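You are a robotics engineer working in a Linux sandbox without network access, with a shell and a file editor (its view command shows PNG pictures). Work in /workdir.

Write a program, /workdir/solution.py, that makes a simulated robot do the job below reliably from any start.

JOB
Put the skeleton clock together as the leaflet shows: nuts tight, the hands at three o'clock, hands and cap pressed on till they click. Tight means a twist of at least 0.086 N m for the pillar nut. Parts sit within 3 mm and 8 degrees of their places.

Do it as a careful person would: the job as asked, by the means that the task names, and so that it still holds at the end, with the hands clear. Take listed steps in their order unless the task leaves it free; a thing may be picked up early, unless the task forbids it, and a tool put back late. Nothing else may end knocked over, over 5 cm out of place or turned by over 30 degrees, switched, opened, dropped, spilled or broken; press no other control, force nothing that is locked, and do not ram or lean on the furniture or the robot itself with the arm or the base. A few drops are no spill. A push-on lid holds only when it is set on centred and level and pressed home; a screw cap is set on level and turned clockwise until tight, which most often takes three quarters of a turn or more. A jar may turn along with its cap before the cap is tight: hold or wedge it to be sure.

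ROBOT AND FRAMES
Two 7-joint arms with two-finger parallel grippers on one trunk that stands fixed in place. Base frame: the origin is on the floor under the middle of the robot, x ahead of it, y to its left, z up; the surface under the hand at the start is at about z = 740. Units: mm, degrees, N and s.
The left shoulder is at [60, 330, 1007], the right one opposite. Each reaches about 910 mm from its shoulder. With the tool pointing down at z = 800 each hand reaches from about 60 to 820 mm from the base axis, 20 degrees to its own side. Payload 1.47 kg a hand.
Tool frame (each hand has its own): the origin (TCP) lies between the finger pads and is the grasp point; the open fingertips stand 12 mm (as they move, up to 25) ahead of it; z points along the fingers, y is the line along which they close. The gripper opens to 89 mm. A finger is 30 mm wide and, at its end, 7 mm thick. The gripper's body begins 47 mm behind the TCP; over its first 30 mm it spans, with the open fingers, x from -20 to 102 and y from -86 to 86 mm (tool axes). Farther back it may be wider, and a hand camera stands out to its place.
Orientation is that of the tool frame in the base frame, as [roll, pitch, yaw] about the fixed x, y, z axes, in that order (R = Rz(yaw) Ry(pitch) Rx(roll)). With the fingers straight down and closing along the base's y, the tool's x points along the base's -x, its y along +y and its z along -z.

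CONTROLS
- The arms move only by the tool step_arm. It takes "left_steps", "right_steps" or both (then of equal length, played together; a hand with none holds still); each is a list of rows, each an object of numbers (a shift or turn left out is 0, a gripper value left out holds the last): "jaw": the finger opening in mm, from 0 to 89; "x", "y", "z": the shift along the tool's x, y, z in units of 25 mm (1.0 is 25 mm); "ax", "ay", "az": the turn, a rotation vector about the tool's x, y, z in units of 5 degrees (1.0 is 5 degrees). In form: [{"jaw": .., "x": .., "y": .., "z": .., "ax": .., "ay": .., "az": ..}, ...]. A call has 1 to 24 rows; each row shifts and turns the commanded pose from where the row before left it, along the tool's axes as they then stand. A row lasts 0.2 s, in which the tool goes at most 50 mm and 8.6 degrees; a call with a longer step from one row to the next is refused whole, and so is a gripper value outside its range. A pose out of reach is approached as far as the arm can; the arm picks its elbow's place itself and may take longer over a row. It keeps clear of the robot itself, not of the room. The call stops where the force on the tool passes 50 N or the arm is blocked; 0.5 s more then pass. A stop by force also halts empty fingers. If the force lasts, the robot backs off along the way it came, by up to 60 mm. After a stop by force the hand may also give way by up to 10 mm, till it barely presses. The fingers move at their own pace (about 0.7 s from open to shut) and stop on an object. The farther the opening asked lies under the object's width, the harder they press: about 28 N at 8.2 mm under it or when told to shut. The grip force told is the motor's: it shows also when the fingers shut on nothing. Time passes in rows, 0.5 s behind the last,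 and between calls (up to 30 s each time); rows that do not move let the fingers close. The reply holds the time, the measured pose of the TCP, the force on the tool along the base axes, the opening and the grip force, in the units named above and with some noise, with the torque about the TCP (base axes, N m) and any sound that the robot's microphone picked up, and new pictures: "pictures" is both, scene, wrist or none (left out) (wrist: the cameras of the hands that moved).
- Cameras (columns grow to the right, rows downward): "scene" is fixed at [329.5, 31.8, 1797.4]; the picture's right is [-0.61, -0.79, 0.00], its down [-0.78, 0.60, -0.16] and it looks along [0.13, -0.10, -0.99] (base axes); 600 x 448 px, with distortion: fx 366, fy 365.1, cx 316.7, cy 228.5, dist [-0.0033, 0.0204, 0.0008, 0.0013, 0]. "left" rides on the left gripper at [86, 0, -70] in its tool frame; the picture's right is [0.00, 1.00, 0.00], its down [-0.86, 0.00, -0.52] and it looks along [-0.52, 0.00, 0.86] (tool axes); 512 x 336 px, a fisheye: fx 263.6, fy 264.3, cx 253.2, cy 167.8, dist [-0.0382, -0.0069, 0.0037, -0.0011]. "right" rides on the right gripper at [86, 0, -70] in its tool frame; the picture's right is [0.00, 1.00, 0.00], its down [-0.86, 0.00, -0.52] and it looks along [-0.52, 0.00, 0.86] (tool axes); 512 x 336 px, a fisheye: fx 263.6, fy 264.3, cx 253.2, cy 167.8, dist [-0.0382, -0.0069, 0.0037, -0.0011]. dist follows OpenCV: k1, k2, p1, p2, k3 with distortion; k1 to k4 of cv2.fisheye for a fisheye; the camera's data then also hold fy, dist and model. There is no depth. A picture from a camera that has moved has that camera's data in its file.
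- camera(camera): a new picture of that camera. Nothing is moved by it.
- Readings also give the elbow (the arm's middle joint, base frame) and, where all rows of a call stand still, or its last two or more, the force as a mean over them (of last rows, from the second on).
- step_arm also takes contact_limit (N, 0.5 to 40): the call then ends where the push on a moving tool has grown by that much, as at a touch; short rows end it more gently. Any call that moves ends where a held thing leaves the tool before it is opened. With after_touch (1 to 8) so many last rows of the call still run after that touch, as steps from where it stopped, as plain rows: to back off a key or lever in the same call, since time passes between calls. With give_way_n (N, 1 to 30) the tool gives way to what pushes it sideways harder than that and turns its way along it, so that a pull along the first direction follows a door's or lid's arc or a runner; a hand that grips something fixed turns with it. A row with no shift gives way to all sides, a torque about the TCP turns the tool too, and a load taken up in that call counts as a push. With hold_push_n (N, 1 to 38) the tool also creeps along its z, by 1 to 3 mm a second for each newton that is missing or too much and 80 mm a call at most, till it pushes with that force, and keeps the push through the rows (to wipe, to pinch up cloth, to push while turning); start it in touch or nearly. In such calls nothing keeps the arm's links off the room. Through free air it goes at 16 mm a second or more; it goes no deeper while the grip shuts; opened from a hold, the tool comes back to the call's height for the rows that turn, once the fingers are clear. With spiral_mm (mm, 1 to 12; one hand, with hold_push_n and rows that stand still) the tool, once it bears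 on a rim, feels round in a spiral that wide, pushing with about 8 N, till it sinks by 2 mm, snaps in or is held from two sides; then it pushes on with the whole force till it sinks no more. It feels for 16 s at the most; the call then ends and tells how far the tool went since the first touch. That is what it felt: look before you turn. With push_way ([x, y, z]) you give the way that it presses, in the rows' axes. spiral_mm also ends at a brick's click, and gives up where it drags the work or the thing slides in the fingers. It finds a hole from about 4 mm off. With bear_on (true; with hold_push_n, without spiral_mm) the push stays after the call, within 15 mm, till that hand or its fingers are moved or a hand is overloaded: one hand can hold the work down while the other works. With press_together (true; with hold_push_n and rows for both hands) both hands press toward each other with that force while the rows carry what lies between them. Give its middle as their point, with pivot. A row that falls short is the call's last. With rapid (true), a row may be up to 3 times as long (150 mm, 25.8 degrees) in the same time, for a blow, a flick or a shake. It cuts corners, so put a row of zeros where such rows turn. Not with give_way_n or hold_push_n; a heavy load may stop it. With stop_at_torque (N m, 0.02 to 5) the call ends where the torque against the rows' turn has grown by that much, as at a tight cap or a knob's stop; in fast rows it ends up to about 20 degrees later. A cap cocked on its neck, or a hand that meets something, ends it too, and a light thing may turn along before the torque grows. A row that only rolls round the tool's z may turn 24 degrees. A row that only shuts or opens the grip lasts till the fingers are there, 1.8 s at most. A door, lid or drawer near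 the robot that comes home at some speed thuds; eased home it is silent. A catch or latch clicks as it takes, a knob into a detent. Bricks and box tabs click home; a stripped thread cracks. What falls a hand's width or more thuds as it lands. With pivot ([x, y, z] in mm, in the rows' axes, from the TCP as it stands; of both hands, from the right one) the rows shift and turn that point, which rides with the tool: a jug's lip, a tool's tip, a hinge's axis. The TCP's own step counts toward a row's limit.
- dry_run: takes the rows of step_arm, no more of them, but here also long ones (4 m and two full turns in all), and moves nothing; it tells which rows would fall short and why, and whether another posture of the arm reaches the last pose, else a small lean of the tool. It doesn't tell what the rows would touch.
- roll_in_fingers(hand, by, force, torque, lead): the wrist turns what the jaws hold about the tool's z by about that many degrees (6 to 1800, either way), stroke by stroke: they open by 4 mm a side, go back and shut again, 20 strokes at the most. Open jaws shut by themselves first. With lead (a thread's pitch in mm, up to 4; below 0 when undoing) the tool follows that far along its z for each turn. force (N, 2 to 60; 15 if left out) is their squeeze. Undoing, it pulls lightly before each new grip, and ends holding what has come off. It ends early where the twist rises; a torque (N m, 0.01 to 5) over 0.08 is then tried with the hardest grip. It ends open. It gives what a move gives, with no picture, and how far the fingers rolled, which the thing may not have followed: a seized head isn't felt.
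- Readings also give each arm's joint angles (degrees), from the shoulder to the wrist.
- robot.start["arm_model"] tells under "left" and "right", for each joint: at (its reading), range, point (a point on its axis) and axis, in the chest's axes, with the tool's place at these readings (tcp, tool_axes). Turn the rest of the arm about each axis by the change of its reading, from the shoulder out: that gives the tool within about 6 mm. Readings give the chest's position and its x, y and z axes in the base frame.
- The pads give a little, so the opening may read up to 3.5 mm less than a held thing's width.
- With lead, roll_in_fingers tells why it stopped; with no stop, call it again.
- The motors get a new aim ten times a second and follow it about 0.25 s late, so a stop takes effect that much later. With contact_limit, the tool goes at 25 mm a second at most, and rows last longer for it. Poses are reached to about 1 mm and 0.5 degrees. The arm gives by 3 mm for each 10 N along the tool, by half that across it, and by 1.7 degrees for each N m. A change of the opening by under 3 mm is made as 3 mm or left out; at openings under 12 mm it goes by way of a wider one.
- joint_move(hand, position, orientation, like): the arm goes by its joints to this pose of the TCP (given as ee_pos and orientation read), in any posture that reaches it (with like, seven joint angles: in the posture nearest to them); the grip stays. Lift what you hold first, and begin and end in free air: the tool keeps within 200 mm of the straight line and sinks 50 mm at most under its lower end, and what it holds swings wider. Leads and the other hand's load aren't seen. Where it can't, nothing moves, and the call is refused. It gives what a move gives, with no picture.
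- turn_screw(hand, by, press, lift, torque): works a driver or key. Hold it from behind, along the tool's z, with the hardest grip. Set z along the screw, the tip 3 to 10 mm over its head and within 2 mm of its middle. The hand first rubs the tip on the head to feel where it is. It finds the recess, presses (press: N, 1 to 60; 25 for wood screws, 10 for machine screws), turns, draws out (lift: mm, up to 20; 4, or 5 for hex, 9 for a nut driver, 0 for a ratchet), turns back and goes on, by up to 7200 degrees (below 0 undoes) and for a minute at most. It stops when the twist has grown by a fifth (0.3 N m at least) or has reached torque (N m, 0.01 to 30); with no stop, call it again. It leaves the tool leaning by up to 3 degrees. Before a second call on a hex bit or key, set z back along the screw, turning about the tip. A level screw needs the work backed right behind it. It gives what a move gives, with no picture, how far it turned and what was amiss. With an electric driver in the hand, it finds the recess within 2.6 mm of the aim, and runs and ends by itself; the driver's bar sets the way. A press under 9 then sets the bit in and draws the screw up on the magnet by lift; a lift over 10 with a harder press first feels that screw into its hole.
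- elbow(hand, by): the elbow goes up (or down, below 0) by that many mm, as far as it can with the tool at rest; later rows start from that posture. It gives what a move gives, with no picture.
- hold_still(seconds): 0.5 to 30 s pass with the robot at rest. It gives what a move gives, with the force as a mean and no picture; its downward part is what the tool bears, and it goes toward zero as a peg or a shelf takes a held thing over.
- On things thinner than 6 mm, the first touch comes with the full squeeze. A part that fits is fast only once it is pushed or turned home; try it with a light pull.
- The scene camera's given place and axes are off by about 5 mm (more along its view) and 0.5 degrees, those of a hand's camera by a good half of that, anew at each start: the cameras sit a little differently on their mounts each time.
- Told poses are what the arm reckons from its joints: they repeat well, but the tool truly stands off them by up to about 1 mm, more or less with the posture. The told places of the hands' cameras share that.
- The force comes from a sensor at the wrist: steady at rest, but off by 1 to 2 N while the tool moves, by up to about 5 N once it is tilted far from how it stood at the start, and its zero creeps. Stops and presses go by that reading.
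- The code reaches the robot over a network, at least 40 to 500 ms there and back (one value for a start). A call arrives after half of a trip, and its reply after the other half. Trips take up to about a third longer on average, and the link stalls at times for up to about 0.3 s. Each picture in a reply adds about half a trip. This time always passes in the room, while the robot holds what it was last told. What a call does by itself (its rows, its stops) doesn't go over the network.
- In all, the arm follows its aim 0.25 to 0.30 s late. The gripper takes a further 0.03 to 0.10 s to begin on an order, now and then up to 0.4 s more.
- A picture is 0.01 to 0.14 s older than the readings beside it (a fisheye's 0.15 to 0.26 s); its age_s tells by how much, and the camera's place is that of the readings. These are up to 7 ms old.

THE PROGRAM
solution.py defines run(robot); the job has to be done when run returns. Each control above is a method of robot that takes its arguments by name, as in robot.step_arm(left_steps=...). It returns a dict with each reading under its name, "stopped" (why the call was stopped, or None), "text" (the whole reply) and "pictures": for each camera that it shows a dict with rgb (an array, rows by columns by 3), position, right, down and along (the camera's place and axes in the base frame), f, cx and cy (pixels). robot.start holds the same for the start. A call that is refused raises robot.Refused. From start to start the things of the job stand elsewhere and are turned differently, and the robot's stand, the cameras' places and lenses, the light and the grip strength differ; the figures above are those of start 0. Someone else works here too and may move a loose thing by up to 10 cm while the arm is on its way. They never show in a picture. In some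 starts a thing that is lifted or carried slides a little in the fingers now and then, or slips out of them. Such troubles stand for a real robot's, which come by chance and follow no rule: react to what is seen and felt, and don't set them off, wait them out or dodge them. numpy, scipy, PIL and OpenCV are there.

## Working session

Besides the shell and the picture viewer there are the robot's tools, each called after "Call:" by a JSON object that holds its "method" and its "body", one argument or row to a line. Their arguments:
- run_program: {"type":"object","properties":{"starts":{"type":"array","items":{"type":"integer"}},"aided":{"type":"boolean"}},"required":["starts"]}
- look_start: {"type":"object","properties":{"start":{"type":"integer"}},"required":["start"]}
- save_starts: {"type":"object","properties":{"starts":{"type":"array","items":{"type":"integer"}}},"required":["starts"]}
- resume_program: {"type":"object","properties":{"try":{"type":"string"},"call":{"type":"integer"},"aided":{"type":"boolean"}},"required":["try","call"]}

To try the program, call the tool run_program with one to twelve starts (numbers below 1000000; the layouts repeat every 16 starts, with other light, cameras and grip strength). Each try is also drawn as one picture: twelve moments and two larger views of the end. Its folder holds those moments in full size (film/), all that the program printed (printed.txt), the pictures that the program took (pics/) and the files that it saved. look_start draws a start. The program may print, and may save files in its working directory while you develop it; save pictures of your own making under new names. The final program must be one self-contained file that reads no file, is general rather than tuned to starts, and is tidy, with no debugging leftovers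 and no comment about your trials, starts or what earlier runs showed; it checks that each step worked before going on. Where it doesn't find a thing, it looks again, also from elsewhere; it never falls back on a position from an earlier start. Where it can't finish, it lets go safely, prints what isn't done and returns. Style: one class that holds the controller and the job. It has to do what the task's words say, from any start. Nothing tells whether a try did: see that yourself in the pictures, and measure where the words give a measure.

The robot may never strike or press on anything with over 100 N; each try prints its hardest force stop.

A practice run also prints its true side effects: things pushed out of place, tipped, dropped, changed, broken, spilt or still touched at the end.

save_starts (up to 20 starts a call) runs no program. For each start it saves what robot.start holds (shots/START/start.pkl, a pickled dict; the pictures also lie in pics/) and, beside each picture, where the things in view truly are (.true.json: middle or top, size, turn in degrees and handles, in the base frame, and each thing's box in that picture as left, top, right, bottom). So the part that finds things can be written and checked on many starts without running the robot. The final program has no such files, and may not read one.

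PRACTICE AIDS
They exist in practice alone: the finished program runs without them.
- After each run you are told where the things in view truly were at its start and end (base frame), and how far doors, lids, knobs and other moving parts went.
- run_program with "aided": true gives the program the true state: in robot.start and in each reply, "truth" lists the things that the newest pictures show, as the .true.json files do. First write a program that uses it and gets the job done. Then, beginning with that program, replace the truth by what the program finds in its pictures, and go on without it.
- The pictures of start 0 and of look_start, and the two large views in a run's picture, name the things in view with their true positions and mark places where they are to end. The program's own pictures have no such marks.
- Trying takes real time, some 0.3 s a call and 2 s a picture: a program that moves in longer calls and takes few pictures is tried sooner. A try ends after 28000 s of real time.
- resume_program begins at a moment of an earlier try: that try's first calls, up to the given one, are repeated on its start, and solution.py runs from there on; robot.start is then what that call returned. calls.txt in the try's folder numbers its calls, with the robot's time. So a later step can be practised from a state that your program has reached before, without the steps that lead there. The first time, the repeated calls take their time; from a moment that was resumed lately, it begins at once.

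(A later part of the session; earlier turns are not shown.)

```bash
cd /workdir; cat src/a_geom.py src/d_kit.py; cat dev/hooks.py; cat dev/x6.py; cat dev/sum.sh
```

```text
import contextlib
import functools
import itertools
import math
from types import SimpleNamespace as Record

import cv2
import numpy as np
from scipy.spatial import cKDTree
from scipy.spatial.transform import Rotation

X, Y, Z = np.eye(3)


# ---------------------------------------------------------------- frames (4 x 4, mm)

def frame(at=(0, 0, 0), axes=np.eye(3)):
    pose = np.eye(4)
    pose[:3, :3], pose[:3, 3] = axes, at
    return pose


def shift(x=0., y=0., z=0.):
    return frame((x, y, z))


def turn(axis, degrees):
    return frame(axes=cv2.Rodrigues(np.asarray(axis, float) * math.radians(degrees))[0])


def inverse(pose):
    return frame(-pose[:3, 3] @ pose[:3, :3], pose[:3, :3].T)


def carry(pose, points):
    return np.asarray(points, float) @ pose[:3, :3].T + pose[:3, 3]


def rotvec(axes):
    return Rotation.from_matrix(axes).as_rotvec()


def nudged(pose, twist):
    """The pose shifted, and turned about its own origin, along the outer axes."""
    return frame(pose[:3, 3] + twist[:3], cv2.Rodrigues(np.array(twist[3:], float))[0] @ pose[:3, :3])


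def twist_between(start, pose):
    return np.r_[pose[:3, 3] - start[:3, 3], rotvec(pose[:3, :3] @ start[:3, :3].T)]


def gap(one, other):
    """Distance in mm and angle in degrees between two poses."""
    cosine = (np.trace(one[:3, :3].T @ other[:3, :3]) - 1) / 2
    return np.linalg.norm(one[:3, 3] - other[:3, 3]), math.degrees(math.acos(np.clip(cosine, -1, 1)))


def unit(vector):
    return vector / (np.linalg.norm(vector, axis=-1, keepdims=True) + 1e-12)


def heading(vector):
    return math.degrees(math.atan2(vector[1], vector[0]))


def tilt_of(pose):
    return math.degrees(math.acos(np.clip(pose[2, 2], -1, 1)))


def upright(pose):
    """The pose, stood up by the shortest turn."""
    return nudged(pose, np.r_[0, 0, 0, unit(np.cross(pose[:3, 2], Z)) * math.radians(tilt_of(pose))])


def wrap(degrees):
    return (degrees + 180) % 360 - 180


def polar(radius, degrees):
    return radius * math.cos(math.radians(degrees)), radius * math.sin(math.radians(degrees))


# ---------------------------------------------------------------- the kit
# Clock frame: origin on the table under the centre pin, x to three o'clock, y to twelve, z up.
# A part's frame lies at the foot of its bore and is parallel to the clock's once the part is fitted.

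TABLE = 740.
BORE = 2.1
PINS = {'barrel': (0, -36.4), 'copper': (31.35, 12.1), 'escape': (17.1, 37.55), 'anchor': (-13.15, 40.4)}
PILLARS = [(0, 66.6), (56.5, -28.2), (-56.5, -28.2)]
DIAL_POSTS = [polar(72.6, angle) for angle in (15, -75, 165)]
PLATE_PIN = (-24.4, -12.3)
PEGS = [(53, 0)] + [(x, side * y) for x, y in ((103, 48.5), (38, 57.5), (-18.5, 36)) for side in (1, -1)]
FLOOR, PIN_TOP, STUD_TOP, POST_TOP, CENTRE_TOP = 19.1, 59.8, 73., 88., 115.


def clock_back():
    solids = [bar(polar(-92.4, angle), polar(92.4, angle), 38.3, 0, 14.8, edges='top') for angle in range(0, 180, 45)]
    solids += [disc(82.4, 14.8, FLOOR - 1, edges='top')]
    solids += [disc(2.1, FLOOR, PIN_TOP - 1, at, edges='side') for at in PINS.values()]
    solids += [disc(2.3, FLOOR, CENTRE_TOP - 1, edges='side')]
    for at in PILLARS:
        solids += [disc(5.5, FLOOR, 59.4, at, edges='top side'), disc(2.6, 60, STUD_TOP, at, edges='side')]
    for at in DIAL_POSTS:
        solids += [disc(5, FLOOR, 79.4, at, edges='top side'), disc(1.9, 80, POST_TOP, at, edges='side')]
    return shape_of(solids, 4, False)


def tube(low, high, radius=6.):
    return disc(radius, low, high, hole=BORE, edges='top side')


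def wheel(radius, inner, top, *pinion, height=39.):
    spokes = disc(.7 * inner, top - 2, top, hole=.7 * inner - .1, edges='')
    return shape_of([tube(0, height), disc(radius, top - 2, top, hole=inner, edges='top'), spokes, *pinion])


def pointer(direction, length, spade_at, spade):
    return shape_of([disc(6.7, 0, 8.6, hole=BORE),
                     bar((0, 0), polar(length, direction), 1.9, 0, 1.5, end_radius=.75, edges='top'),
                     disc(spade, 0, 1.5, polar(spade_at, direction), edges='top')])


def front_plate():
    solids = [disc(11.3, 0, 3.9, hole=BORE, edges='top'), disc(2.1, 3.9, 16.5, PLATE_PIN, edges='side')]
    for at in PILLARS:
        solids += [bar(np.multiply(at, .16), np.multiply(at, .84), 7.65, 0, 3.9, edges='top'),
                   disc(11, 0, 3.9, at, hole=BORE, edges='top')]
    for name, at in PINS.items():
        root = (0, at[1]) if name in ('escape', 'anchor') else np.multiply(at, .3)
        solids += [bar(root, at, 7.6, 0, 3.9, edges='top'), disc(7.6, 0, 3.9, at, edges='top')]
    return shape_of(solids, 3, False)


def peg_board():
    return shape_of([bar((-133, 0), (133, 0), 80.15, 0, 8, edges='top')]
                    + [disc(2.1, 8, 19, at, edges='top side') for at in PEGS], 6, False)


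def rack():
    rails = [bar((-155, y), (155, y), 5, 0, 12, edges='top') for y in (36, -36)]
    return shape_of(rails + [bar((x, -31), (x, 31), 7, 0, 12, edges='top') for x in (143, 89, -88)], 6, False)


CLOCK, PEG_BOARD, RACK = clock_back(), peg_board(), rack()
LEAFLET = shape_of([bar((0, 0), (305, 0), 215, -40, 0, edges='top')], 8, False)
LEAFLET_SLOPE = 61.
SHAPES = {
    'spring barrel': shape_of([tube(13, 39), disc(21.3, 3, 13, edges='top side'), disc(26.6, 0, 3, edges='top')]),
    'great wheel': wheel(24, 20.3, 17.9, disc(8.4, 0, 5, hole=BORE, edges='side')),
    'copper wheel': wheel(20, 16.3, 23, disc(7.4, 14.5, 21, hole=BORE, edges='side')),
    'escape wheel': wheel(15.6, 11.7, 27.9, disc(7.2, 19, 26, hole=BORE, edges='side')),
    'blued anchor': shape_of([disc(6, 0, 39, hole=BORE), disc(7.5, 26.2, 28.4, hole=5.9, edges='top')]
                             + [bar(polar(4.8, way), polar(19.9, way), 2.4, 26.2, 28.4, edges='top') for way in (47, -55)]),
    'front plate': front_plate(),
    'pillar nut': shape_of([disc(10, 0, 11, hole=BORE)]),
    'small wheel': shape_of([tube(1.5, 13.5), disc(15.7, 0, 1.5, edges='top')]),
    'hour wheel': wheel(19, 15, 6, height=24.8),
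    'enamel dial': shape_of([disc(85.5, 0, 7.6, hole=54.9, edges=''), disc(83.7, 7.6, 8.2, hole=54.9, edges='top')]
                            + [disc(1.9, 8, 8.7, at, edges='top') for at in DIAL_POSTS], 5, False),
    'hour hand': pointer(0, 48, 34.2, 5.2),
    'minute hand': pointer(90, 74.5, 52, 3.9),
    'centre cap': shape_of([disc(6.7, 0, 8, hole=BORE, edges='foot side'), disc(5.6, 8, 12.1, edges='top side')], 2),
}
HUB = shape_of([disc(6.7, 0, 8.6, hole=BORE)])
NUT = 'pillar nut'
HANDS = {'hour hand': 0, 'minute hand': 90}          # where each points at three o'clock
KEYED = ('blued anchor', 'front plate', 'enamel dial', *HANDS)
PUSHED = (*HANDS, 'centre cap')
LEVELS = {'clock': FLOOR, 'great wheel': 37, 'front plate': 64, 'enamel dial': 88}
LARGE = ('enamel dial', 'front plate')
SMALL = [name for name in SHAPES if name not in LARGE]


def step_of(name, at, height, pin_top, proud=0.):
    """A step of the leaflet: the part's seat, how far its pin stands above it, how far it stays above it unforced."""
    return Record(name=name, seat=shift(*at, height), entry=pin_top - height, proud=proud)


STEPS = [step_of('spring barrel', PINS['barrel'], FLOOR, PIN_TOP),
         step_of('great wheel', (0, 0), FLOOR, CENTRE_TOP),
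         step_of('copper wheel', PINS['copper'], FLOOR, PIN_TOP),
         step_of('escape wheel', PINS['escape'], FLOOR, PIN_TOP),
         step_of('blued anchor', PINS['anchor'], FLOOR, PIN_TOP),
         step_of('front plate', (0, 0), 60, CENTRE_TOP),
         *(step_of(NUT, at, 64, STUD_TOP, 4.5) for at in PILLARS),
         step_of('small wheel', PLATE_PIN, 64, 77),
         step_of('hour wheel', (0, 0), 64, CENTRE_TOP),
         step_of('enamel dial', (0, 0), 80, POST_TOP),
         step_of('hour hand', (0, 0), 89.5, CENTRE_TOP, 1.5),
         step_of('minute hand', (0, 0), 99, CENTRE_TOP, 1.5),
         step_of('centre cap', (0, 0), 108, CENTRE_TOP, 1.)]


# ---- dev hooks
import builtins,pickle,time,traceback,os,sys
np.set_printoptions(precision=1,suppress=True,linewidth=220)
LOG=open('log.txt','w');DEV=Record(calls=0,shots=[],truth={},me=None,depth=0)
def log(*a): builtins.print(*a,file=LOG,flush=True)
def print(*a):
    log('!!',*a)
    if not str(a[0]).startswith('Setback'): builtins.print(*a)
def ps(T): return f"{T[:3,3].round(1)} y{heading(T[:,0] if not 9<tilt_of(T)<171 else T[:,2]):.1f} t{tilt_of(T):.1f}"
def desc(p):
    if not p: return str(p)
    s=f"{p.name} {ps(p.pose)} s{getattr(p,'share',0):.2f}"
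    T=[t for t in DEV.truth.get(p.name,[])]
    if T:
        t=min(T,key=lambda t:np.linalg.norm(middle_of(p)-t['centre']));s+=f" (err {(middle_of(p)-t['centre']).round(0)} y{t['yaw']} t{t['tilt']})"
    return s
def hook(name,before=None,after=None):
    old=getattr(Clockmaker,name)
    def new(s,*a,**k):
        if before: before(s,*a,**k)
        r=old(s,*a,**k)
        if after: after(s,r,*a,**k)
        return r
    setattr(Clockmaker,name,new)
def F(s): return np.array(s.state[s.hand+'_wrist_force'])
def stamp(s): return f"[c{DEV.calls} t{s.state['clock']:.0f} cpu{time.process_time():.0f}]"
def _order(s,r,control,**k):
    DEV.calls+=1
    if s.state.get('truth'):
        for n in {t['name'] for t in s.state['truth']}: DEV.truth[n]=[t for t in s.state['truth'] if t['name']==n]
    if s.state.get('heard'): log('    heard',s.state['heard'])
    if r and 'as much as' not in r: log('    stop',stamp(s),r[:150],F(s))
    if control=='roll_in_fingers': log('    rolled',s.state.get('fingers rolled'),s.state.get('strokes'),ps(s.tool()),s.state[s.hand+'_moment'])
    if 'hold_push_n' in k: log('    push',k['hold_push_n'],ps(s.tool()),F(s))
hook('order',after=_order)
def _look(s,v):
    p=dict(s.state['pictures'][s.hand]);T=s.tool();ok,jpg=cv2.imencode('.png',p.pop('rgb'));p.update(png=jpg,tcp=T[:3,3],R=T[:3,:3],jaw=s.jaw(),hand=s.hand,call=DEV.calls,tag=sys._getframe(2).f_code.co_name,truth=s.state.get('truth'),mount=s.mounts[s.hand])
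    v.call=DEV.calls
    with open('shots.pkl','ab') as f: pickle.dump(p,f)
hook('look',after=_look)
def save(s):
    d={k:v for k,v in vars(s).items() if k not in('robot','state','placed')};d['clock']=Record(**{**vars(s.clock),'shape':None}) if s.clock else None
    for k in('parts','barred'): d[k]=[Record(**{**vars(p),'shape':None}) for p in d[k]]
    d['fixtures']={n:Record(**{**vars(p),'shape':None}) for n,p in d['fixtures'].items()}
    with open('states.pkl','ab') as f: pickle.dump((DEV.calls,d),f)
def restore(s,path,call):
    s.ready=True
    f=open(path,'rb')
    while True:
        c,d=pickle.load(f)
        if c==call: break
    vars(s).update(d);DEV.calls=call;S={**SHAPES,'peg board':PEG_BOARD,'rack':RACK,'leaflet':LEAFLET,'clock':CLOCK}
    for p in s.things()+s.barred: p.shape=S[p.name]
    s.steps_left=STEPS[len(STEPS)-len(s.steps_left):]
    for st in STEPS[:len(STEPS)-len(s.steps_left)]: s.clock.shape=joined(s.clock.shape,SHAPES[st.name],st.seat[:3,3])
hook('locate',before=lambda s,n:(save(s),log('==',n.name,stamp(s))))
hook('examine',before=lambda s,p:(save(s),log('  examine',desc(p))),after=lambda s,r,p:log('   ->',s.hand,desc(r),stamp(s),J(s)))
hook('calibrate_camera',after=lambda s,r,v:log('calib',s.hand,s.mounts[s.hand][:3,3],np.degrees(rotvec(s.mounts[s.hand][:3,:3])).round(2).tolist(),ps(s.clock.pose),stamp(s)))
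hook('take_stock',after=lambda s,r,v:log('stock',stamp(s),*['\n     '+desc(p) for p in s.things()],'\n     missing',s.missing()))
hook('grasp',before=lambda s,t,p:log('  grasp',t.name,p.hand,'w',p.grip.width,'jaw',p.jaw,f"tilt {180-tilt_of(t.pose@p.grip.pose):.0f} roll {roll_of(p.hand,t.pose@p.grip.pose):.0f} cost {getattr(p,'cost',0):.1f}"),after=lambda s,r,t,p:log('   held',s.jaw(),twist_between(r,s.tool())[:3],F(s)))
hook('free_place',after=lambda s,r:log('  place',ps(r@s.load.pose),f'tool tilt {180-tilt_of(r):.0f} roll {roll_of(s.hand,r):.0f}'))
hook('slide_down',after=lambda s,r,t,l,f:log(f'    slide to {l:.1f}: {r:.1f}',twist_between(t,s.tool())[:2],F(s)))
hook('finish',after=lambda s,r,st:log('  DONE',desc(s.placed.part),stamp(s)))
hook('confirm',after=lambda s,r,st:log(f'    confirm c{DEV.calls} skew {r:.1f}',twist_between(s.seat_of(st),s.placed.part.pose)[:3]))
def _cc(s,r,v,o): log('    clock',ps(s.clock.pose),f'{s.clock.share:.2f}',[(t['centre'][:2],t['yaw']) for t in DEV.truth.get('clock back',[])])
hook('check_clock',after=_cc)
hook('shove',after=lambda s,r,g:log('    shove',ps(s.tool()),F(s),s.jaw()))
class Abort(Exception): pass
LIMIT=Record(setbacks=7,time=3600)
def _abort(s,*a,**k):
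    if open('log.txt').read().count('!! Setback')>LIMIT.setbacks or s.state['clock']>LIMIT.time: raise Abort()
hook('place',before=_abort);hook('hunt',before=_abort);hook('finish',before=_abort)
def J(s):
    a=unit(np.cross(Z,carry(s.tool(),-WRIST_BACK*Z)-SHOULDER[s.hand]));e=np.array(s.state[s.hand+'_elbow'])
    return f"J{np.round(s.state[s.hand+'_joint angles']).astype(int).tolist()} side {(e-SHOULDER[s.hand])@a:.0f} ez {e[2]:.0f}"
hook('move_by_joints',before=lambda s,g,l:log('    joints',sys._getframe(2).f_code.co_name,stamp(s),J(s)))
hook('find_clock',after=lambda s,r:log('  clock',ps(s.clock.pose),round(s.clock.share,2),stamp(s)))
hook('recover',before=lambda s:log('  recover',stamp(s),ps(s.tool()),s.jaw(),J(s),[l for l in s.state['text'].split('\n') if not l.startswith(('left_','right_','chest','clock','truth'))]))
_fit=fit
def fit(shape,guess,views,*a,**k):
    r=_fit(shape,guess,views,*a,**k);who=sys._getframe(1).f_code.co_name
    if who in('grasp','line_up','check_clock','confirm','draw_clock_near'):
        d=twist_between(guess,r.pose);log(f'    {who} c{DEV.calls}',d[:3],np.degrees(d[3:]),f's{r.share:.2f} L{r.length:.0f}')
    return r
RESUME=None
def run(robot):
    s=Clockmaker(robot)
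    if RESUME: restore(s,f'/workdir/runs/{RESUME[0]}/states.pkl',RESUME[1]);s.get_ready=lambda:None
    try: s.assemble()
    except Abort: builtins.print('aborted at',s.steps_left[0].name)
    except Exception: log(traceback.format_exc());builtins.print(traceback.format_exc()[-400:])
    log('end',stamp(s));builtins.print(stamp(s),'setbacks',open('log.txt').read().count('!! Setback'))
# stress: drop every part once above the clock; MODE by layout
import random
def _setup(s):
    global STEPS
    if hasattr(DEV,'mode'): return
    log('cwd',os.getcwd());h=int(abs(s.state['left_ee_pos'][0])*10)
    y=[t for t in s.state['truth'] if t['name']=='clock back'][0]['centre']
    DEV.mode='nut' if abs(y[0]-622)<3 and abs(y[1]-158)<3 else 'drop';DEV.rng=random.Random(h);DEV.dropped=set()
    I=(6,) if DEV.mode=='nut' else (0,1,2,3,4,5,6,9,10,11,12,13,14)
    STEPS=[STEPS[i] for i in I]+[x for i,x in enumerate(STEPS) if i not in I];s.steps_left=list(STEPS);DEV.last=STEPS[len(I)]
_co=Clockmaker.carry_out
def carry_out(s,st):
    if st is DEV.last: raise Abort()
    DEV.base=open('log.txt').read().count('!! Setback');LIMIT.setbacks=DEV.base+6;LIMIT.time=s.state['clock']+800
    try: _co(s,st)
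    except (LookupError,Abort) as e:
        log('!! GAVE UP',st.name,e,stamp(s),DEV.truth.get(st.name));s.recover();s.parts=[p for p in s.parts if p.name!=st.name];DEV.lost=getattr(DEV,'lost',0)+1
        if st.name in('front plate','hour wheel','hour hand','minute hand') or DEV.lost>3: raise Abort()
Clockmaker.carry_out=carry_out
_as=Clockmaker.assemble
Clockmaker.assemble=lambda s:(_setup(s),_as(s))
def _flip(s,r,st):
    if DEV.mode=='nut' and not hasattr(DEV,'flipped'):
        DEV.flipped=1;r.pose=turned_over(r)
        for p in s.known(NUT):
            if p is not r: p.name='small wheel';s.fixtures[id(p)]=p;s.forget(p);p.name='rack'
        s.fixtures={k:v for k,v in s.fixtures.items() if isinstance(k,str)}
hook('locate',after=_flip)
_ti,_pr=Clockmaker.tighten,Clockmaker.press
Clockmaker.tighten=lambda s,st:_ti(s,st) if DEV.mode=='nut' else None
Clockmaker.press=lambda s,st:_pr(s,st) if st.name!=NUT else None
_pl=Clockmaker.play
def play(s,poses=(),jaw=None,still=0,**k):
    if s.load and DEV.mode=='drop' and s.load.part.name not in DEV.dropped and not k and 'line_up' in [f.name for f in traceback.extract_stack()]:
        c=[i for i,p in enumerate(poses) if np.linalg.norm((p-s.clock.pose)[:2,3])<95]
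        if c:
            top=[i for i in c if poses[i][2,3]>poses[c[0]][2,3]-15];i=DEV.rng.choice(top);DEV.dropped.add(s.load.part.name)
            _pl(s,poses[:i]) if i else None
            s.move(shift(DEV.rng.uniform(-15,15),DEV.rng.uniform(-15,15))@poses[i])
            p=s.let_go();_pl(s,jaw=s.jaw()+14,still=3);log('  DROP at',carry(inverse(s.clock.pose),s.tool()[:3,3]))
            raise RuntimeError(f'the {p.name} was dropped')
    return _pl(s,poses,jaw,still,**k)
Clockmaker.play=play
#!/bin/sh
# sum.sh NNN : setbacks and ends of a batch
cd /workdir/runs; for d in $1_start*; do echo "# $d"; awk '/^== /{n=$2" "$3" "$4} /^!! /{print "  ",n,":",substr($0,4,150)} /^Traceback/{print "   CRASH"} /^end/{print "  ",$0}' $d/log.txt; done
```

```bash
cd /workdir; ls runs | tail -12; cat dev/ed.py; grep -n "place \|grasp \|^== \|!!" runs/021_start3/log.txt | tail -50 | cut -c1-200
```

```text
019_start18
019_start21
019_start22
019_start23
019_start25
019_start26
020_start10
020_start9
021_start10
021_start11
021_start3
021_start4
def sub(f,a,b):
    f=f if '/' in f else __import__('glob').glob(f'/workdir/src/{f}_*.py')[0]
    s=open(f).read(); assert s.count(a)==1,(f,a,s.count(a)); open(f,'w').write(s.replace(a,b))
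def method(name,new,f='/workdir/src/h_job.py',ind='    '):
    import re
    s=open(f).read();m=re.search(rf'^{ind}def {name}\(.*?(?=^{ind}def |^{ind}# ---|^def |^@|\Z)',s,re.S|re.M);assert m,name
    tail='\n' if ind else '\n\n'
    open(f,'w').write(s[:m.start()]+(new.strip('\n')+'\n'+tail if new.strip() else '')+s[m.end():])
def func(f,name,new): method(name,new,__import__('glob').glob(f'/workdir/src/{f}_*.py')[0],'')
393:  grasp blued anchor right w 12.0 jaw 28.0 tilt 0 roll 2 cost 2.0
394:    grasp c925 [ 0.6 -0.  -0. ] [-0.  0.  0.] s0.66 L269
396:  place [ 643.9 -354.6  740. ] y15.1 t0.1 tool tilt 0 roll 2
397:== blued anchor [c935 t1828 cpu284]
400:  grasp blued anchor right w 12.0 jaw 28.0 tilt 0 roll 3 cost 2.0
401:    grasp c943 [ 0.6  0.  -0. ] [-0.   0.   0.3] s0.65 L268
403:  place [ 643.9 -354.7  740. ] y15.0 t0.2 tool tilt 0 roll 2
404:== blued anchor [c953 t1864 cpu290]
407:  grasp blued anchor right w 12.0 jaw 28.0 tilt 0 roll 2 cost 2.0
408:    grasp c961 [ 0.3 -0.   0. ] [-0.   0.  -0.5] s0.65 L268
410:  place [ 643.9 -354.6  740. ] y15.3 t0.2 tool tilt 0 roll 2
411:== blued anchor [c971 t1898 cpu294]
414:  grasp blued anchor right w 12.0 jaw 28.0 tilt 0 roll 3 cost 2.0
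415:    grasp c979 [0.5 0.1 0. ] [-0.  0. -0.] s0.68 L266
417:  place [ 643.9 -354.6  740. ] y14.8 t0.1 tool tilt 0 roll 2
418:== blued anchor [c989 t1933 cpu299]
421:  grasp blued anchor right w 12.0 jaw 28.0 tilt 0 roll 3 cost 2.0
422:    grasp c997 [ 0.7 -0.1 -0. ] [-0.   0.   0.4] s0.64 L268
424:  place [ 643.9 -354.5  740. ] y14.8 t0.1 tool tilt 0 roll 2
425:== blued anchor [c1007 t1968 cpu304]
428:  grasp blued anchor right w 12.0 jaw 28.0 tilt 0 roll 2 cost 2.0
429:    grasp c1015 [0.5 0.3 0. ] [-0.   0.  -0.2] s0.66 L270
431:  place [ 643.9 -354.7  740. ] y15.2 t0.3 tool tilt 0 roll 2
432:== blued anchor [c1025 t2004 cpu309]
435:  grasp blued anchor right w 12.0 jaw 28.0 tilt 0 roll 3 cost 2.0
436:    grasp c1033 [ 0.7 -0.   0. ] [-0.   0.  -0.1] s0.66 L269
438:  place [ 644.  -354.5  740. ] y14.8 t0.1 tool tilt 0 roll 2
439:== blued anchor [c1043 t2038 cpu314]
442:  grasp blued anchor right w 12.0 jaw 28.0 tilt 0 roll 3 cost 2.0
443:    grasp c1051 [ 0.5 -0.  -0. ] [-0.   0.  -0.2] s0.65 L270
445:  place [ 643.9 -354.5  740. ] y15.3 t0.2 tool tilt 0 roll 2
446:== blued anchor [c1061 t2073 cpu319]
449:  grasp blued anchor right w 12.0 jaw 28.0 tilt 0 roll 3 cost 2.0
450:    grasp c1069 [ 0.4 -0.1  0. ] [-0.   0.  -0.1] s0.66 L267
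452:  place [ 643.8 -354.6  740. ] y15.0 t0.3 tool tilt 0 roll 2
453:== blued anchor [c1079 t2107 cpu324]
456:  grasp blued anchor right w 12.0 jaw 28.0 tilt 0 roll 3 cost 2.0
457:    grasp c1087 [ 0.4 -0.  -0. ] [-0.   0.  -0.2] s0.67 L267
459:  place [ 644.  -354.5  740. ] y14.9 t0.2 tool tilt 0 roll 2
460:== blued anchor [c1097 t2141 cpu328]
463:  grasp blued anchor right w 12.0 jaw 28.0 tilt 0 roll 3 cost 2.0
464:    grasp c1105 [ 0.6 -0.1 -0. ] [-0.   0.   0.1] s0.67 L267
466:  place [ 643.9 -354.6  740. ] y15.0 t0.1 tool tilt 0 roll 2
467:!! GAVE UP blued anchor the blued anchor could not be fitted [c1115 t2176 cpu333] [{'name': 'blued anchor', 'centre': [648.0, -354.0, 759.0], 'size': [21.0, 33.0, 39.0], 'yaw': 15.0, 'tilt': 0, 'f
469:== front plate [c1115 t2176 cpu333]
473:  grasp front plate left w 15 jaw 23 tilt 0 roll 3 cost 0.0
474:    grasp c1125 [ 0.4 -0.1 -0.3] [0.  0.  0.1] s0.60 L1155
477:!! Setback: the front plate was dropped
479:== front plate [c1133 t2208 cpu333]
662:!! GAVE UP front plate the front plate is nowhere to be seen [c1613 t2901 cpu395] [{'name': 'front plate', 'centre': [661.0, 97.0, 793.0], 'size': [133.0, 118.0, 17.0], 'yaw': -153.0, 'tilt': 75, 
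```

```bash
cd /workdir; cat src/c_shapes.py src/e_vision.py
```

```text
# ---------------------------------------------------------------- shapes

def disc(radius, low, high, at=(0, 0), hole=0., edges='top foot side'):
    """An upright cylinder or ring; `edges` names those that show in pictures."""
    return Record(start=at, end=at, radii=(radius, radius), low=low, high=high, hole=hole, edges=edges)


def bar(start, end, radius, low, high, end_radius=None, edges='top foot'):
    """A flat bar with upright flanks and square ends, `radius` being half its width."""
    return Record(start=start, end=end, radii=(radius, end_radius or radius), low=low, high=high, hole=0.,
                  edges=edges)


def ring_of(radius, spacing):
    """Evenly spread directions round a circle, and the arc that each stands for."""
    count = max(8, round(2 * math.pi * radius / spacing))
    angles = (np.arange(count) + .5) * 2 * math.pi / count
    return np.c_[np.cos(angles), np.sin(angles), np.zeros(count)], 2 * math.pi * radius / count


def spread(low, high, spacing):
    count = max(1, round((high - low) / spacing))
    return low + (np.arange(count) + .5) * (high - low) / count, (high - low) / count


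def flanks(solid, spacing):
    """The solid's ground plan as pieces: points, outward normals, length per point, whether it is the hole."""
    start, end = np.r_[solid.start, 0.], np.r_[solid.end, 0.]
    if np.array_equal(start, end):
        for radius, sign in ((solid.radii[0], 1), (solid.hole, -1)):
            if radius:
                outward, each = ring_of(radius, spacing)
                yield start + radius * outward, sign * outward, each, sign < 0
        return
    near, far = np.outer(solid.radii, np.cross(Z, unit(end - start)))
    ring = [start - near, end - far, end + far, start + near]
    for first, last in zip(ring, ring[1:] + ring[:1]):
        along, each = spread(0, np.linalg.norm(last - first), spacing)
        way = unit(last - first)
        yield first + np.outer(along, way), np.tile(np.cross(way, Z), (len(along), 1)), each, False


def shape_of(solids, spacing=2.5, tumbles=True):
    """Samples a union of solids: `rims` and `sides` for finding it in pictures, `cloud` for keeping clear.

    A shape that tumbles also gets the rims that show only from the side or from below."""
    shape = Record(**{key: np.array([getattr(solid, key) for solid in solids], float)
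                      for key in ('start', 'end', 'radii', 'low', 'high', 'hole')})
    shape.axis, shape.length = unit(shape.end - shape.start), np.linalg.norm(shape.end - shape.start, axis=1)
    rims, sides, cloud = [], [np.zeros((0, 5))], []
    for solid in solids:
        for points, normals, each, inner in flanks(solid, spacing):
            for name, height, up in (('top', solid.high, 1), ('foot', solid.low, -1)):
                plain = name in solid.edges or (inner and up > 0)
                if solid.edges and (plain or tumbles):
                    rims.append(np.c_[points + height * Z, normals, np.tile((up, each, plain), (len(points), 1))])
        if 'side' in solid.edges and solid.high - solid.low > 4:
            heights, each = spread(solid.low, solid.high, spacing)
            sides.append([(*solid.start, height, solid.radii[0], each) for height in heights])
        heights = np.linspace(solid.low, solid.high, 2 + int((solid.high - solid.low) / 9))
        cloud += [points + height * Z for points, *_ in flanks(solid, 4) for height in heights]
    rims, cloud = np.vstack(rims), np.vstack(cloud)
    beside = rims[:, :3] + .4 * rims[:, 3:6] - .3 * rims[:, 6:7] * Z
    above = rims[:, :3] + .4 * rims[:, 6:7] * Z + .1 * rims[:, 3:6]
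    shape.rims = rims[(distance_to(shape, beside) > 0) & (distance_to(shape, above) > 0)]
    shape.solids, shape.sides, shape.cloud = solids, np.vstack(sides), cloud
    shape.middle = (cloud.min(0) + cloud.max(0)) / 2
    shape.extent = np.linalg.norm(cloud - shape.middle, axis=1).max()
    return shape


def joined(shape, other, at):
    """One shape out of two, the other one standing at the given place."""
    moved = [Record(**{**vars(solid), 'start': np.add(solid.start, at[:2]), 'end': np.add(solid.end, at[:2]),
                       'low': solid.low + at[2], 'high': solid.high + at[2]}) for solid in other.solids]
    return shape_of(shape.solids + moved, 4, False)


def off_wall(shape, points):
    """Per point and solid: how far the point lies, in plan, outside the solid's outer wall."""
    offset = points - shape.start
    along = (offset * shape.axis).sum(-1)
    across = np.linalg.norm(offset - along[..., None] * shape.axis, axis=-1)
    share = np.clip(along / (shape.length + 1e-9), 0, 1)
    across -= shape.radii[:, 0] + share * (shape.radii[:, 1] - shape.radii[:, 0])
    return np.where(shape.length > 0, np.maximum(across, np.maximum(-along, along - shape.length)), across)


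def off_plan(shape, points):
    plan = points[:, None, :2]
    in_hole = np.where(shape.hole > 0, shape.hole - np.linalg.norm(plan - shape.start, axis=-1), -np.inf)
    return np.maximum(off_wall(shape, plan), in_hole)


def distance_to(shape, points):
    """Distance from each point to the shape; below zero inside."""
    plan, level = off_plan(shape, points), np.maximum(shape.low - points[:, 2:], points[:, 2:] - shape.high)
    return (np.hypot(np.maximum(plan, 0), np.maximum(level, 0)) + np.minimum(np.maximum(plan, level), 0)).min(1)


def behind_shape(shape, points, eye, margin=-.25):
    """Which points the shape, grown by the margin, hides from the eye (all in the shape's frame)."""
    ray = eye - points + 1e-9
    times = [(height - points[:, 2:]) / ray[:, 2:] for height in (shape.low - margin, shape.high + margin)]
    enter, leave = np.maximum(np.minimum(*times), 0), np.minimum(np.maximum(*times), 1)
    origin, way = points[:, None, :2], ray[:, None, :2]
    nearest = (((shape.start + shape.end) / 2 - origin) * way).sum(-1) / (way * way).sum(-1)
    outside = off_wall(shape, origin + way * np.clip(nearest, enter, leave)[..., None])
    farthest = np.maximum(*(np.linalg.norm(origin + way * time[..., None] - shape.start, axis=-1)
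                            for time in (enter, leave)))
    return ((enter < leave) & (outside < margin) & (farthest > shape.hole - margin)).any(1)


def outline(shape, eyes):
    """The shape's edges from each of the eyes (in its frame): points, tangents, and lengths that are 0 if hidden."""
    rims, sides, eyes = shape.rims, shape.sides, eyes[:, None]
    sight = eyes - rims[:, :3]
    flank, face = (sight * rims[:, 3:6]).sum(2) > 0, sight[..., 2] * rims[:, 6] > 0
    facing = (flank | face) & ((rims[:, 8] > 0) | (unit(sight)[..., 2] < .5))
    sight = (eyes - sides[:, :3]) * (1, 1, 0)
    cosine = np.minimum(sides[:, 3:4] / (np.linalg.norm(sight, axis=2, keepdims=True) + 1e-9), 1)
    toward, across = cosine * unit(sight), np.sqrt(1 - cosine ** 2) * unit(sight)[..., [1, 0, 2]] * (-1, 1, 0)
    points = np.hstack([rims[:, :3] + 0 * eyes] + [sides[:, :3] + sides[:, 3:4] * (toward + s * across) for s in (1, -1)])
    tangents = np.vstack([np.cross(Z, rims[:, 3:6]), np.tile(Z, (2 * len(sides), 1))])
    lengths = np.hstack([rims[:, 7] * facing] + [sides[:, 4] * (cosine[..., 0] < 1)] * 2)
    shown = lengths > 0
    lengths[shown] *= ~behind_shape(shape, points[shown], np.broadcast_to(eyes, points.shape)[shown])
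    return points, tangents, lengths


# ---------------------------------------------------------------- pictures

LOG_GAIN, LOG_FLOOR = 1.9, 58.
SPANS, WIDE_SPANS = (3, 2, 1.4, 1, 1), (6, 4, 3, 2, 1.4, 1)          # pixels, round by round
LOOSE = np.r_[30, 30, 30, .5, .5, .5]          # spreads of a pose, mm and radians
STANDING = np.r_[30, 30, .2, .002, .002, .5]
TIPPED = np.r_[10, 10, 5, .3, .3, .3]
RESTING = np.r_[3, 3, .1, .02, .02, .1]
ON_PIN = np.r_[.7, .7, 2, .01, .01, .3]
IN_HAND = np.r_[.9, .7, .4, .01, .03, .025]
VIEW_SLACK = np.r_[.5, .5, .5, .001, .001, .001]
ARM_NOISE = np.r_[.2, .2, .2, .001, .001, .001]
MOUNT_NOISE = np.r_[3, 3, 3, .01, .01, .01]


def middle_of(thing):
    return carry(thing.pose, thing.shape.middle)


def contrast_of(rgb):
    """The picture in logarithms, so that an edge counts the same in shade and in glare."""
    return LOG_GAIN * np.log(cv2.GaussianBlur(rgb.astype(np.float32), (0, 0), .6) + LOG_FLOOR)


def view_from(picture, tool, jaw, mount):
    """A picture with its lens and pose; `mount` corrects the camera's told place."""
    axes = np.c_[picture['right'], picture['down'], picture['along']]
    told = frame(picture['position'], Rotation.from_matrix(axes).as_matrix())
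    return Record(image=contrast_of(picture['rgb']), told=told,
                  pose=told @ mount, tool=tool, jaw=jaw, lens=picture['dist'],
                  focus=np.array([picture['f'], picture['fy']]), centre=np.array([picture['cx'], picture['cy']]))


def project(view, points):
    local = (points - view.pose[:3, 3]) @ view.pose[:3, :3]
    radius = np.hypot(local[..., 0], local[..., 1]) + 1e-9
    angle = np.minimum(np.arctan2(radius, local[..., 2]), 1.4)
    bent = angle * np.polyval(np.r_[view.lens[::-1], 1], angle ** 2)
    return view.centre + view.focus * local[..., :2] * (bent / radius)[..., None]


def in_sight(view, points, others=(), margin=.1):
    """Which points lie in the picture, hidden neither by the camera's own hand nor by the other things."""
    pixels, size, eye = project(view, points), np.array(view.image.shape[1::-1]), view.pose[:3, 3]
    seen = ((pixels > 4) & (pixels < size - 5)).all(1) & (np.linalg.norm(pixels - view.centre, axis=1) < 250)
    into, boxes = inverse(view.tool), hand_boxes(view.jaw)[:9] + np.array([[-1, 0, -1], [1, 0, .5]])
    seen[seen] = ~behind_boxes(boxes, carry(into, points[seen]), carry(into, eye))
    rays = unit(points - eye)
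    for other in others:
        aside = np.linalg.norm(np.cross(rays, middle_of(other) - eye), axis=1)
        near, into = seen & (aside < other.shape.extent + margin), inverse(other.pose)
        if near.any():
            seen[near] = ~behind_shape(other.shape, carry(into, points[near]), carry(into, eye), margin)
    return seen


def expected_edges(view, shape, pose, others=()):
    """The shape's edges that the view should show: points, pixels, normals in the picture, lengths in pixels."""
    eye = view.pose[:3, 3]
    (points,), tangents, (lengths,) = outline(shape, carry(inverse(pose), [eye]))
    points, tangents = carry(pose, points), tangents @ pose[:3, :3].T
    seen = lengths > 0
    seen[seen] = in_sight(view, points[seen], others)
    points, tangents, lengths = points[seen], tangents[seen], lengths[seen]
    pixels = project(view, points)
    along = (project(view, points + .1 * tangents) - pixels) * 10
    return points, pixels, unit(along)[:, ::-1] * (-1, 1), lengths * np.linalg.norm(along, axis=1)


def nearest_edges(view, pixels, normals, span):
    """Per sample: the offset along its normal to the likeliest edge within a few spans, and a trust from 0 to 1."""
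    steps = np.arange(-int(5 * span + 2), int(5 * span + 2) + 1) / 2
    lines = pixels[:, None] + normals[:, None] * steps[:, None]
    aside = normals[:, None, ::-1] * (-1.2, 1.2)
    strips = [cv2.remap(view.image, (lines + k * aside).astype(np.float32), None, cv2.INTER_LINEAR) for k in (-1, 0, 1)]
    profile = sum(strips) / 3
    slope = np.linalg.norm(profile[:, 2:] - profile[:, :-2], axis=2)
    cross = np.linalg.norm(strips[2] - strips[0], axis=2)[:, 1:-1] / 2.4
    before, here, after, steps = slope[:, :-2], slope[:, 1:-1], slope[:, 2:], steps[2:-2]
    merit = (here >= before) * (here > after) * np.minimum(here, .6) * np.exp(-(steps / span) ** 2 / 2)
    best = np.arange(len(pixels)), merit.argmax(1)
    bend = np.minimum(before[best] - 2 * here[best] + after[best], -1e-6)
    offset = steps[best[1]] + np.clip((before[best] - after[best]) / bend / 4, -.25, .25)
    strength = np.maximum(here[best] - .7 * cross[:, 1:-1][best], 0) * (merit[best] > 0)
    return offset, strength ** 2 / (strength ** 2 + .1 ** 2) / (1 + (offset / span / 1.3) ** 2) ** 2


def edge_equations(view, shape, pose, span, others):
    """Normal equations for a nudge of the pose toward one view's edges, and the edge length found and expected."""
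    points, pixels, normals, lengths = expected_edges(view, shape, pose, others)
    if len(points) < 4:
        return np.zeros((6, 6)), np.zeros(6), 0., 0.
    offset, trust = nearest_edges(view, pixels, normals, span)
    moves = np.stack([((project(view, points + .1 * axis) - pixels) * normals).sum(1) * 10 for axis in (X, Y, Z)], 1)
    moves = np.c_[moves, np.cross(points - pose[:3, 3], moves)]
    weight = trust * np.minimum(lengths / 5, 1) / (.3 + .3 * span) ** 2
    matrix, vector = moves.T @ (moves * weight[:, None]), moves.T @ (offset * weight)
    slack = np.eye(6) + matrix * ARM_NOISE ** 2
    return np.linalg.solve(slack, matrix), np.linalg.solve(slack, vector), trust @ lengths, lengths.sum()


def fit(shape, guess, views, spread, others=(), spans=SPANS, axes=np.eye(3), start=None):
    """Refines a pose on the views' edges. `spread` tells how far off the guess may be, along the given axes.

    The result holds the pose, the edge length expected in pixels and the share of it that was found."""
    axes = np.kron(np.eye(2), axes)
    prior, pose = axes @ np.diag(1 / spread ** 2) @ axes.T, guess if start is None else start
    for span in spans:
        matrix, vector, found, length = np.zeros((6, 6)), np.zeros(6), 0., 0.
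        for view in views:
            terms = edge_equations(view, shape, pose, span, others)
            matrix, vector, found, length = matrix + terms[0], vector + terms[1], found + terms[2], length + terms[3]
        pose = nudged(pose, np.linalg.solve(matrix + prior, vector - prior @ twist_between(guess, pose)))
    return Record(pose=pose, length=length, share=found / (length + 1e-9),
                  doubt=np.sqrt(np.diag(np.linalg.inv(matrix + prior))))


def calibrate(things, views, mount, spans):
    """Fits a camera's mount together with the poses of standing things; sets the views' poses."""
    poses, count = [thing.pose for thing in things], 6 * len(things)
    prior = np.diag(1 / np.r_[np.tile(STANDING * (1, 1, 3, 1, 1, 1), len(things)), MOUNT_NOISE] ** 2)
    for span in spans:
        moved = [twist_between(thing.pose, pose) for thing, pose in zip(things, poses)]
        matrix, vector = prior.copy(), -prior @ np.concatenate(moved + [twist_between(np.eye(4), mount)])
        for view in views:
            view.pose = view.told @ mount
            for index, (thing, pose) in enumerate(zip(things, poses)):
                sight = pose[:3, 3] - view.pose[:3, 3]
                if np.linalg.norm(sight) < 360:
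                    ride = np.block([[np.eye(3), np.cross(sight, np.eye(3))], [np.zeros((3, 3)), np.eye(3)]])
                    both = np.c_[np.eye(6, count, 6 * index), -ride @ np.kron(np.eye(2), view.told[:3, :3])]
                    own_matrix, own_vector, *_ = edge_equations(view, thing.shape, pose, span, ())
                    matrix, vector = matrix + both.T @ own_matrix @ both, vector + both.T @ own_vector
        *changes, last = np.linalg.solve(matrix, vector).reshape(-1, 6)
        poses, mount = [nudged(pose, change) for pose, change in zip(poses, changes)], nudged(mount, last)
    for view in views:
        view.pose = view.told @ mount
    return poses, mount
```

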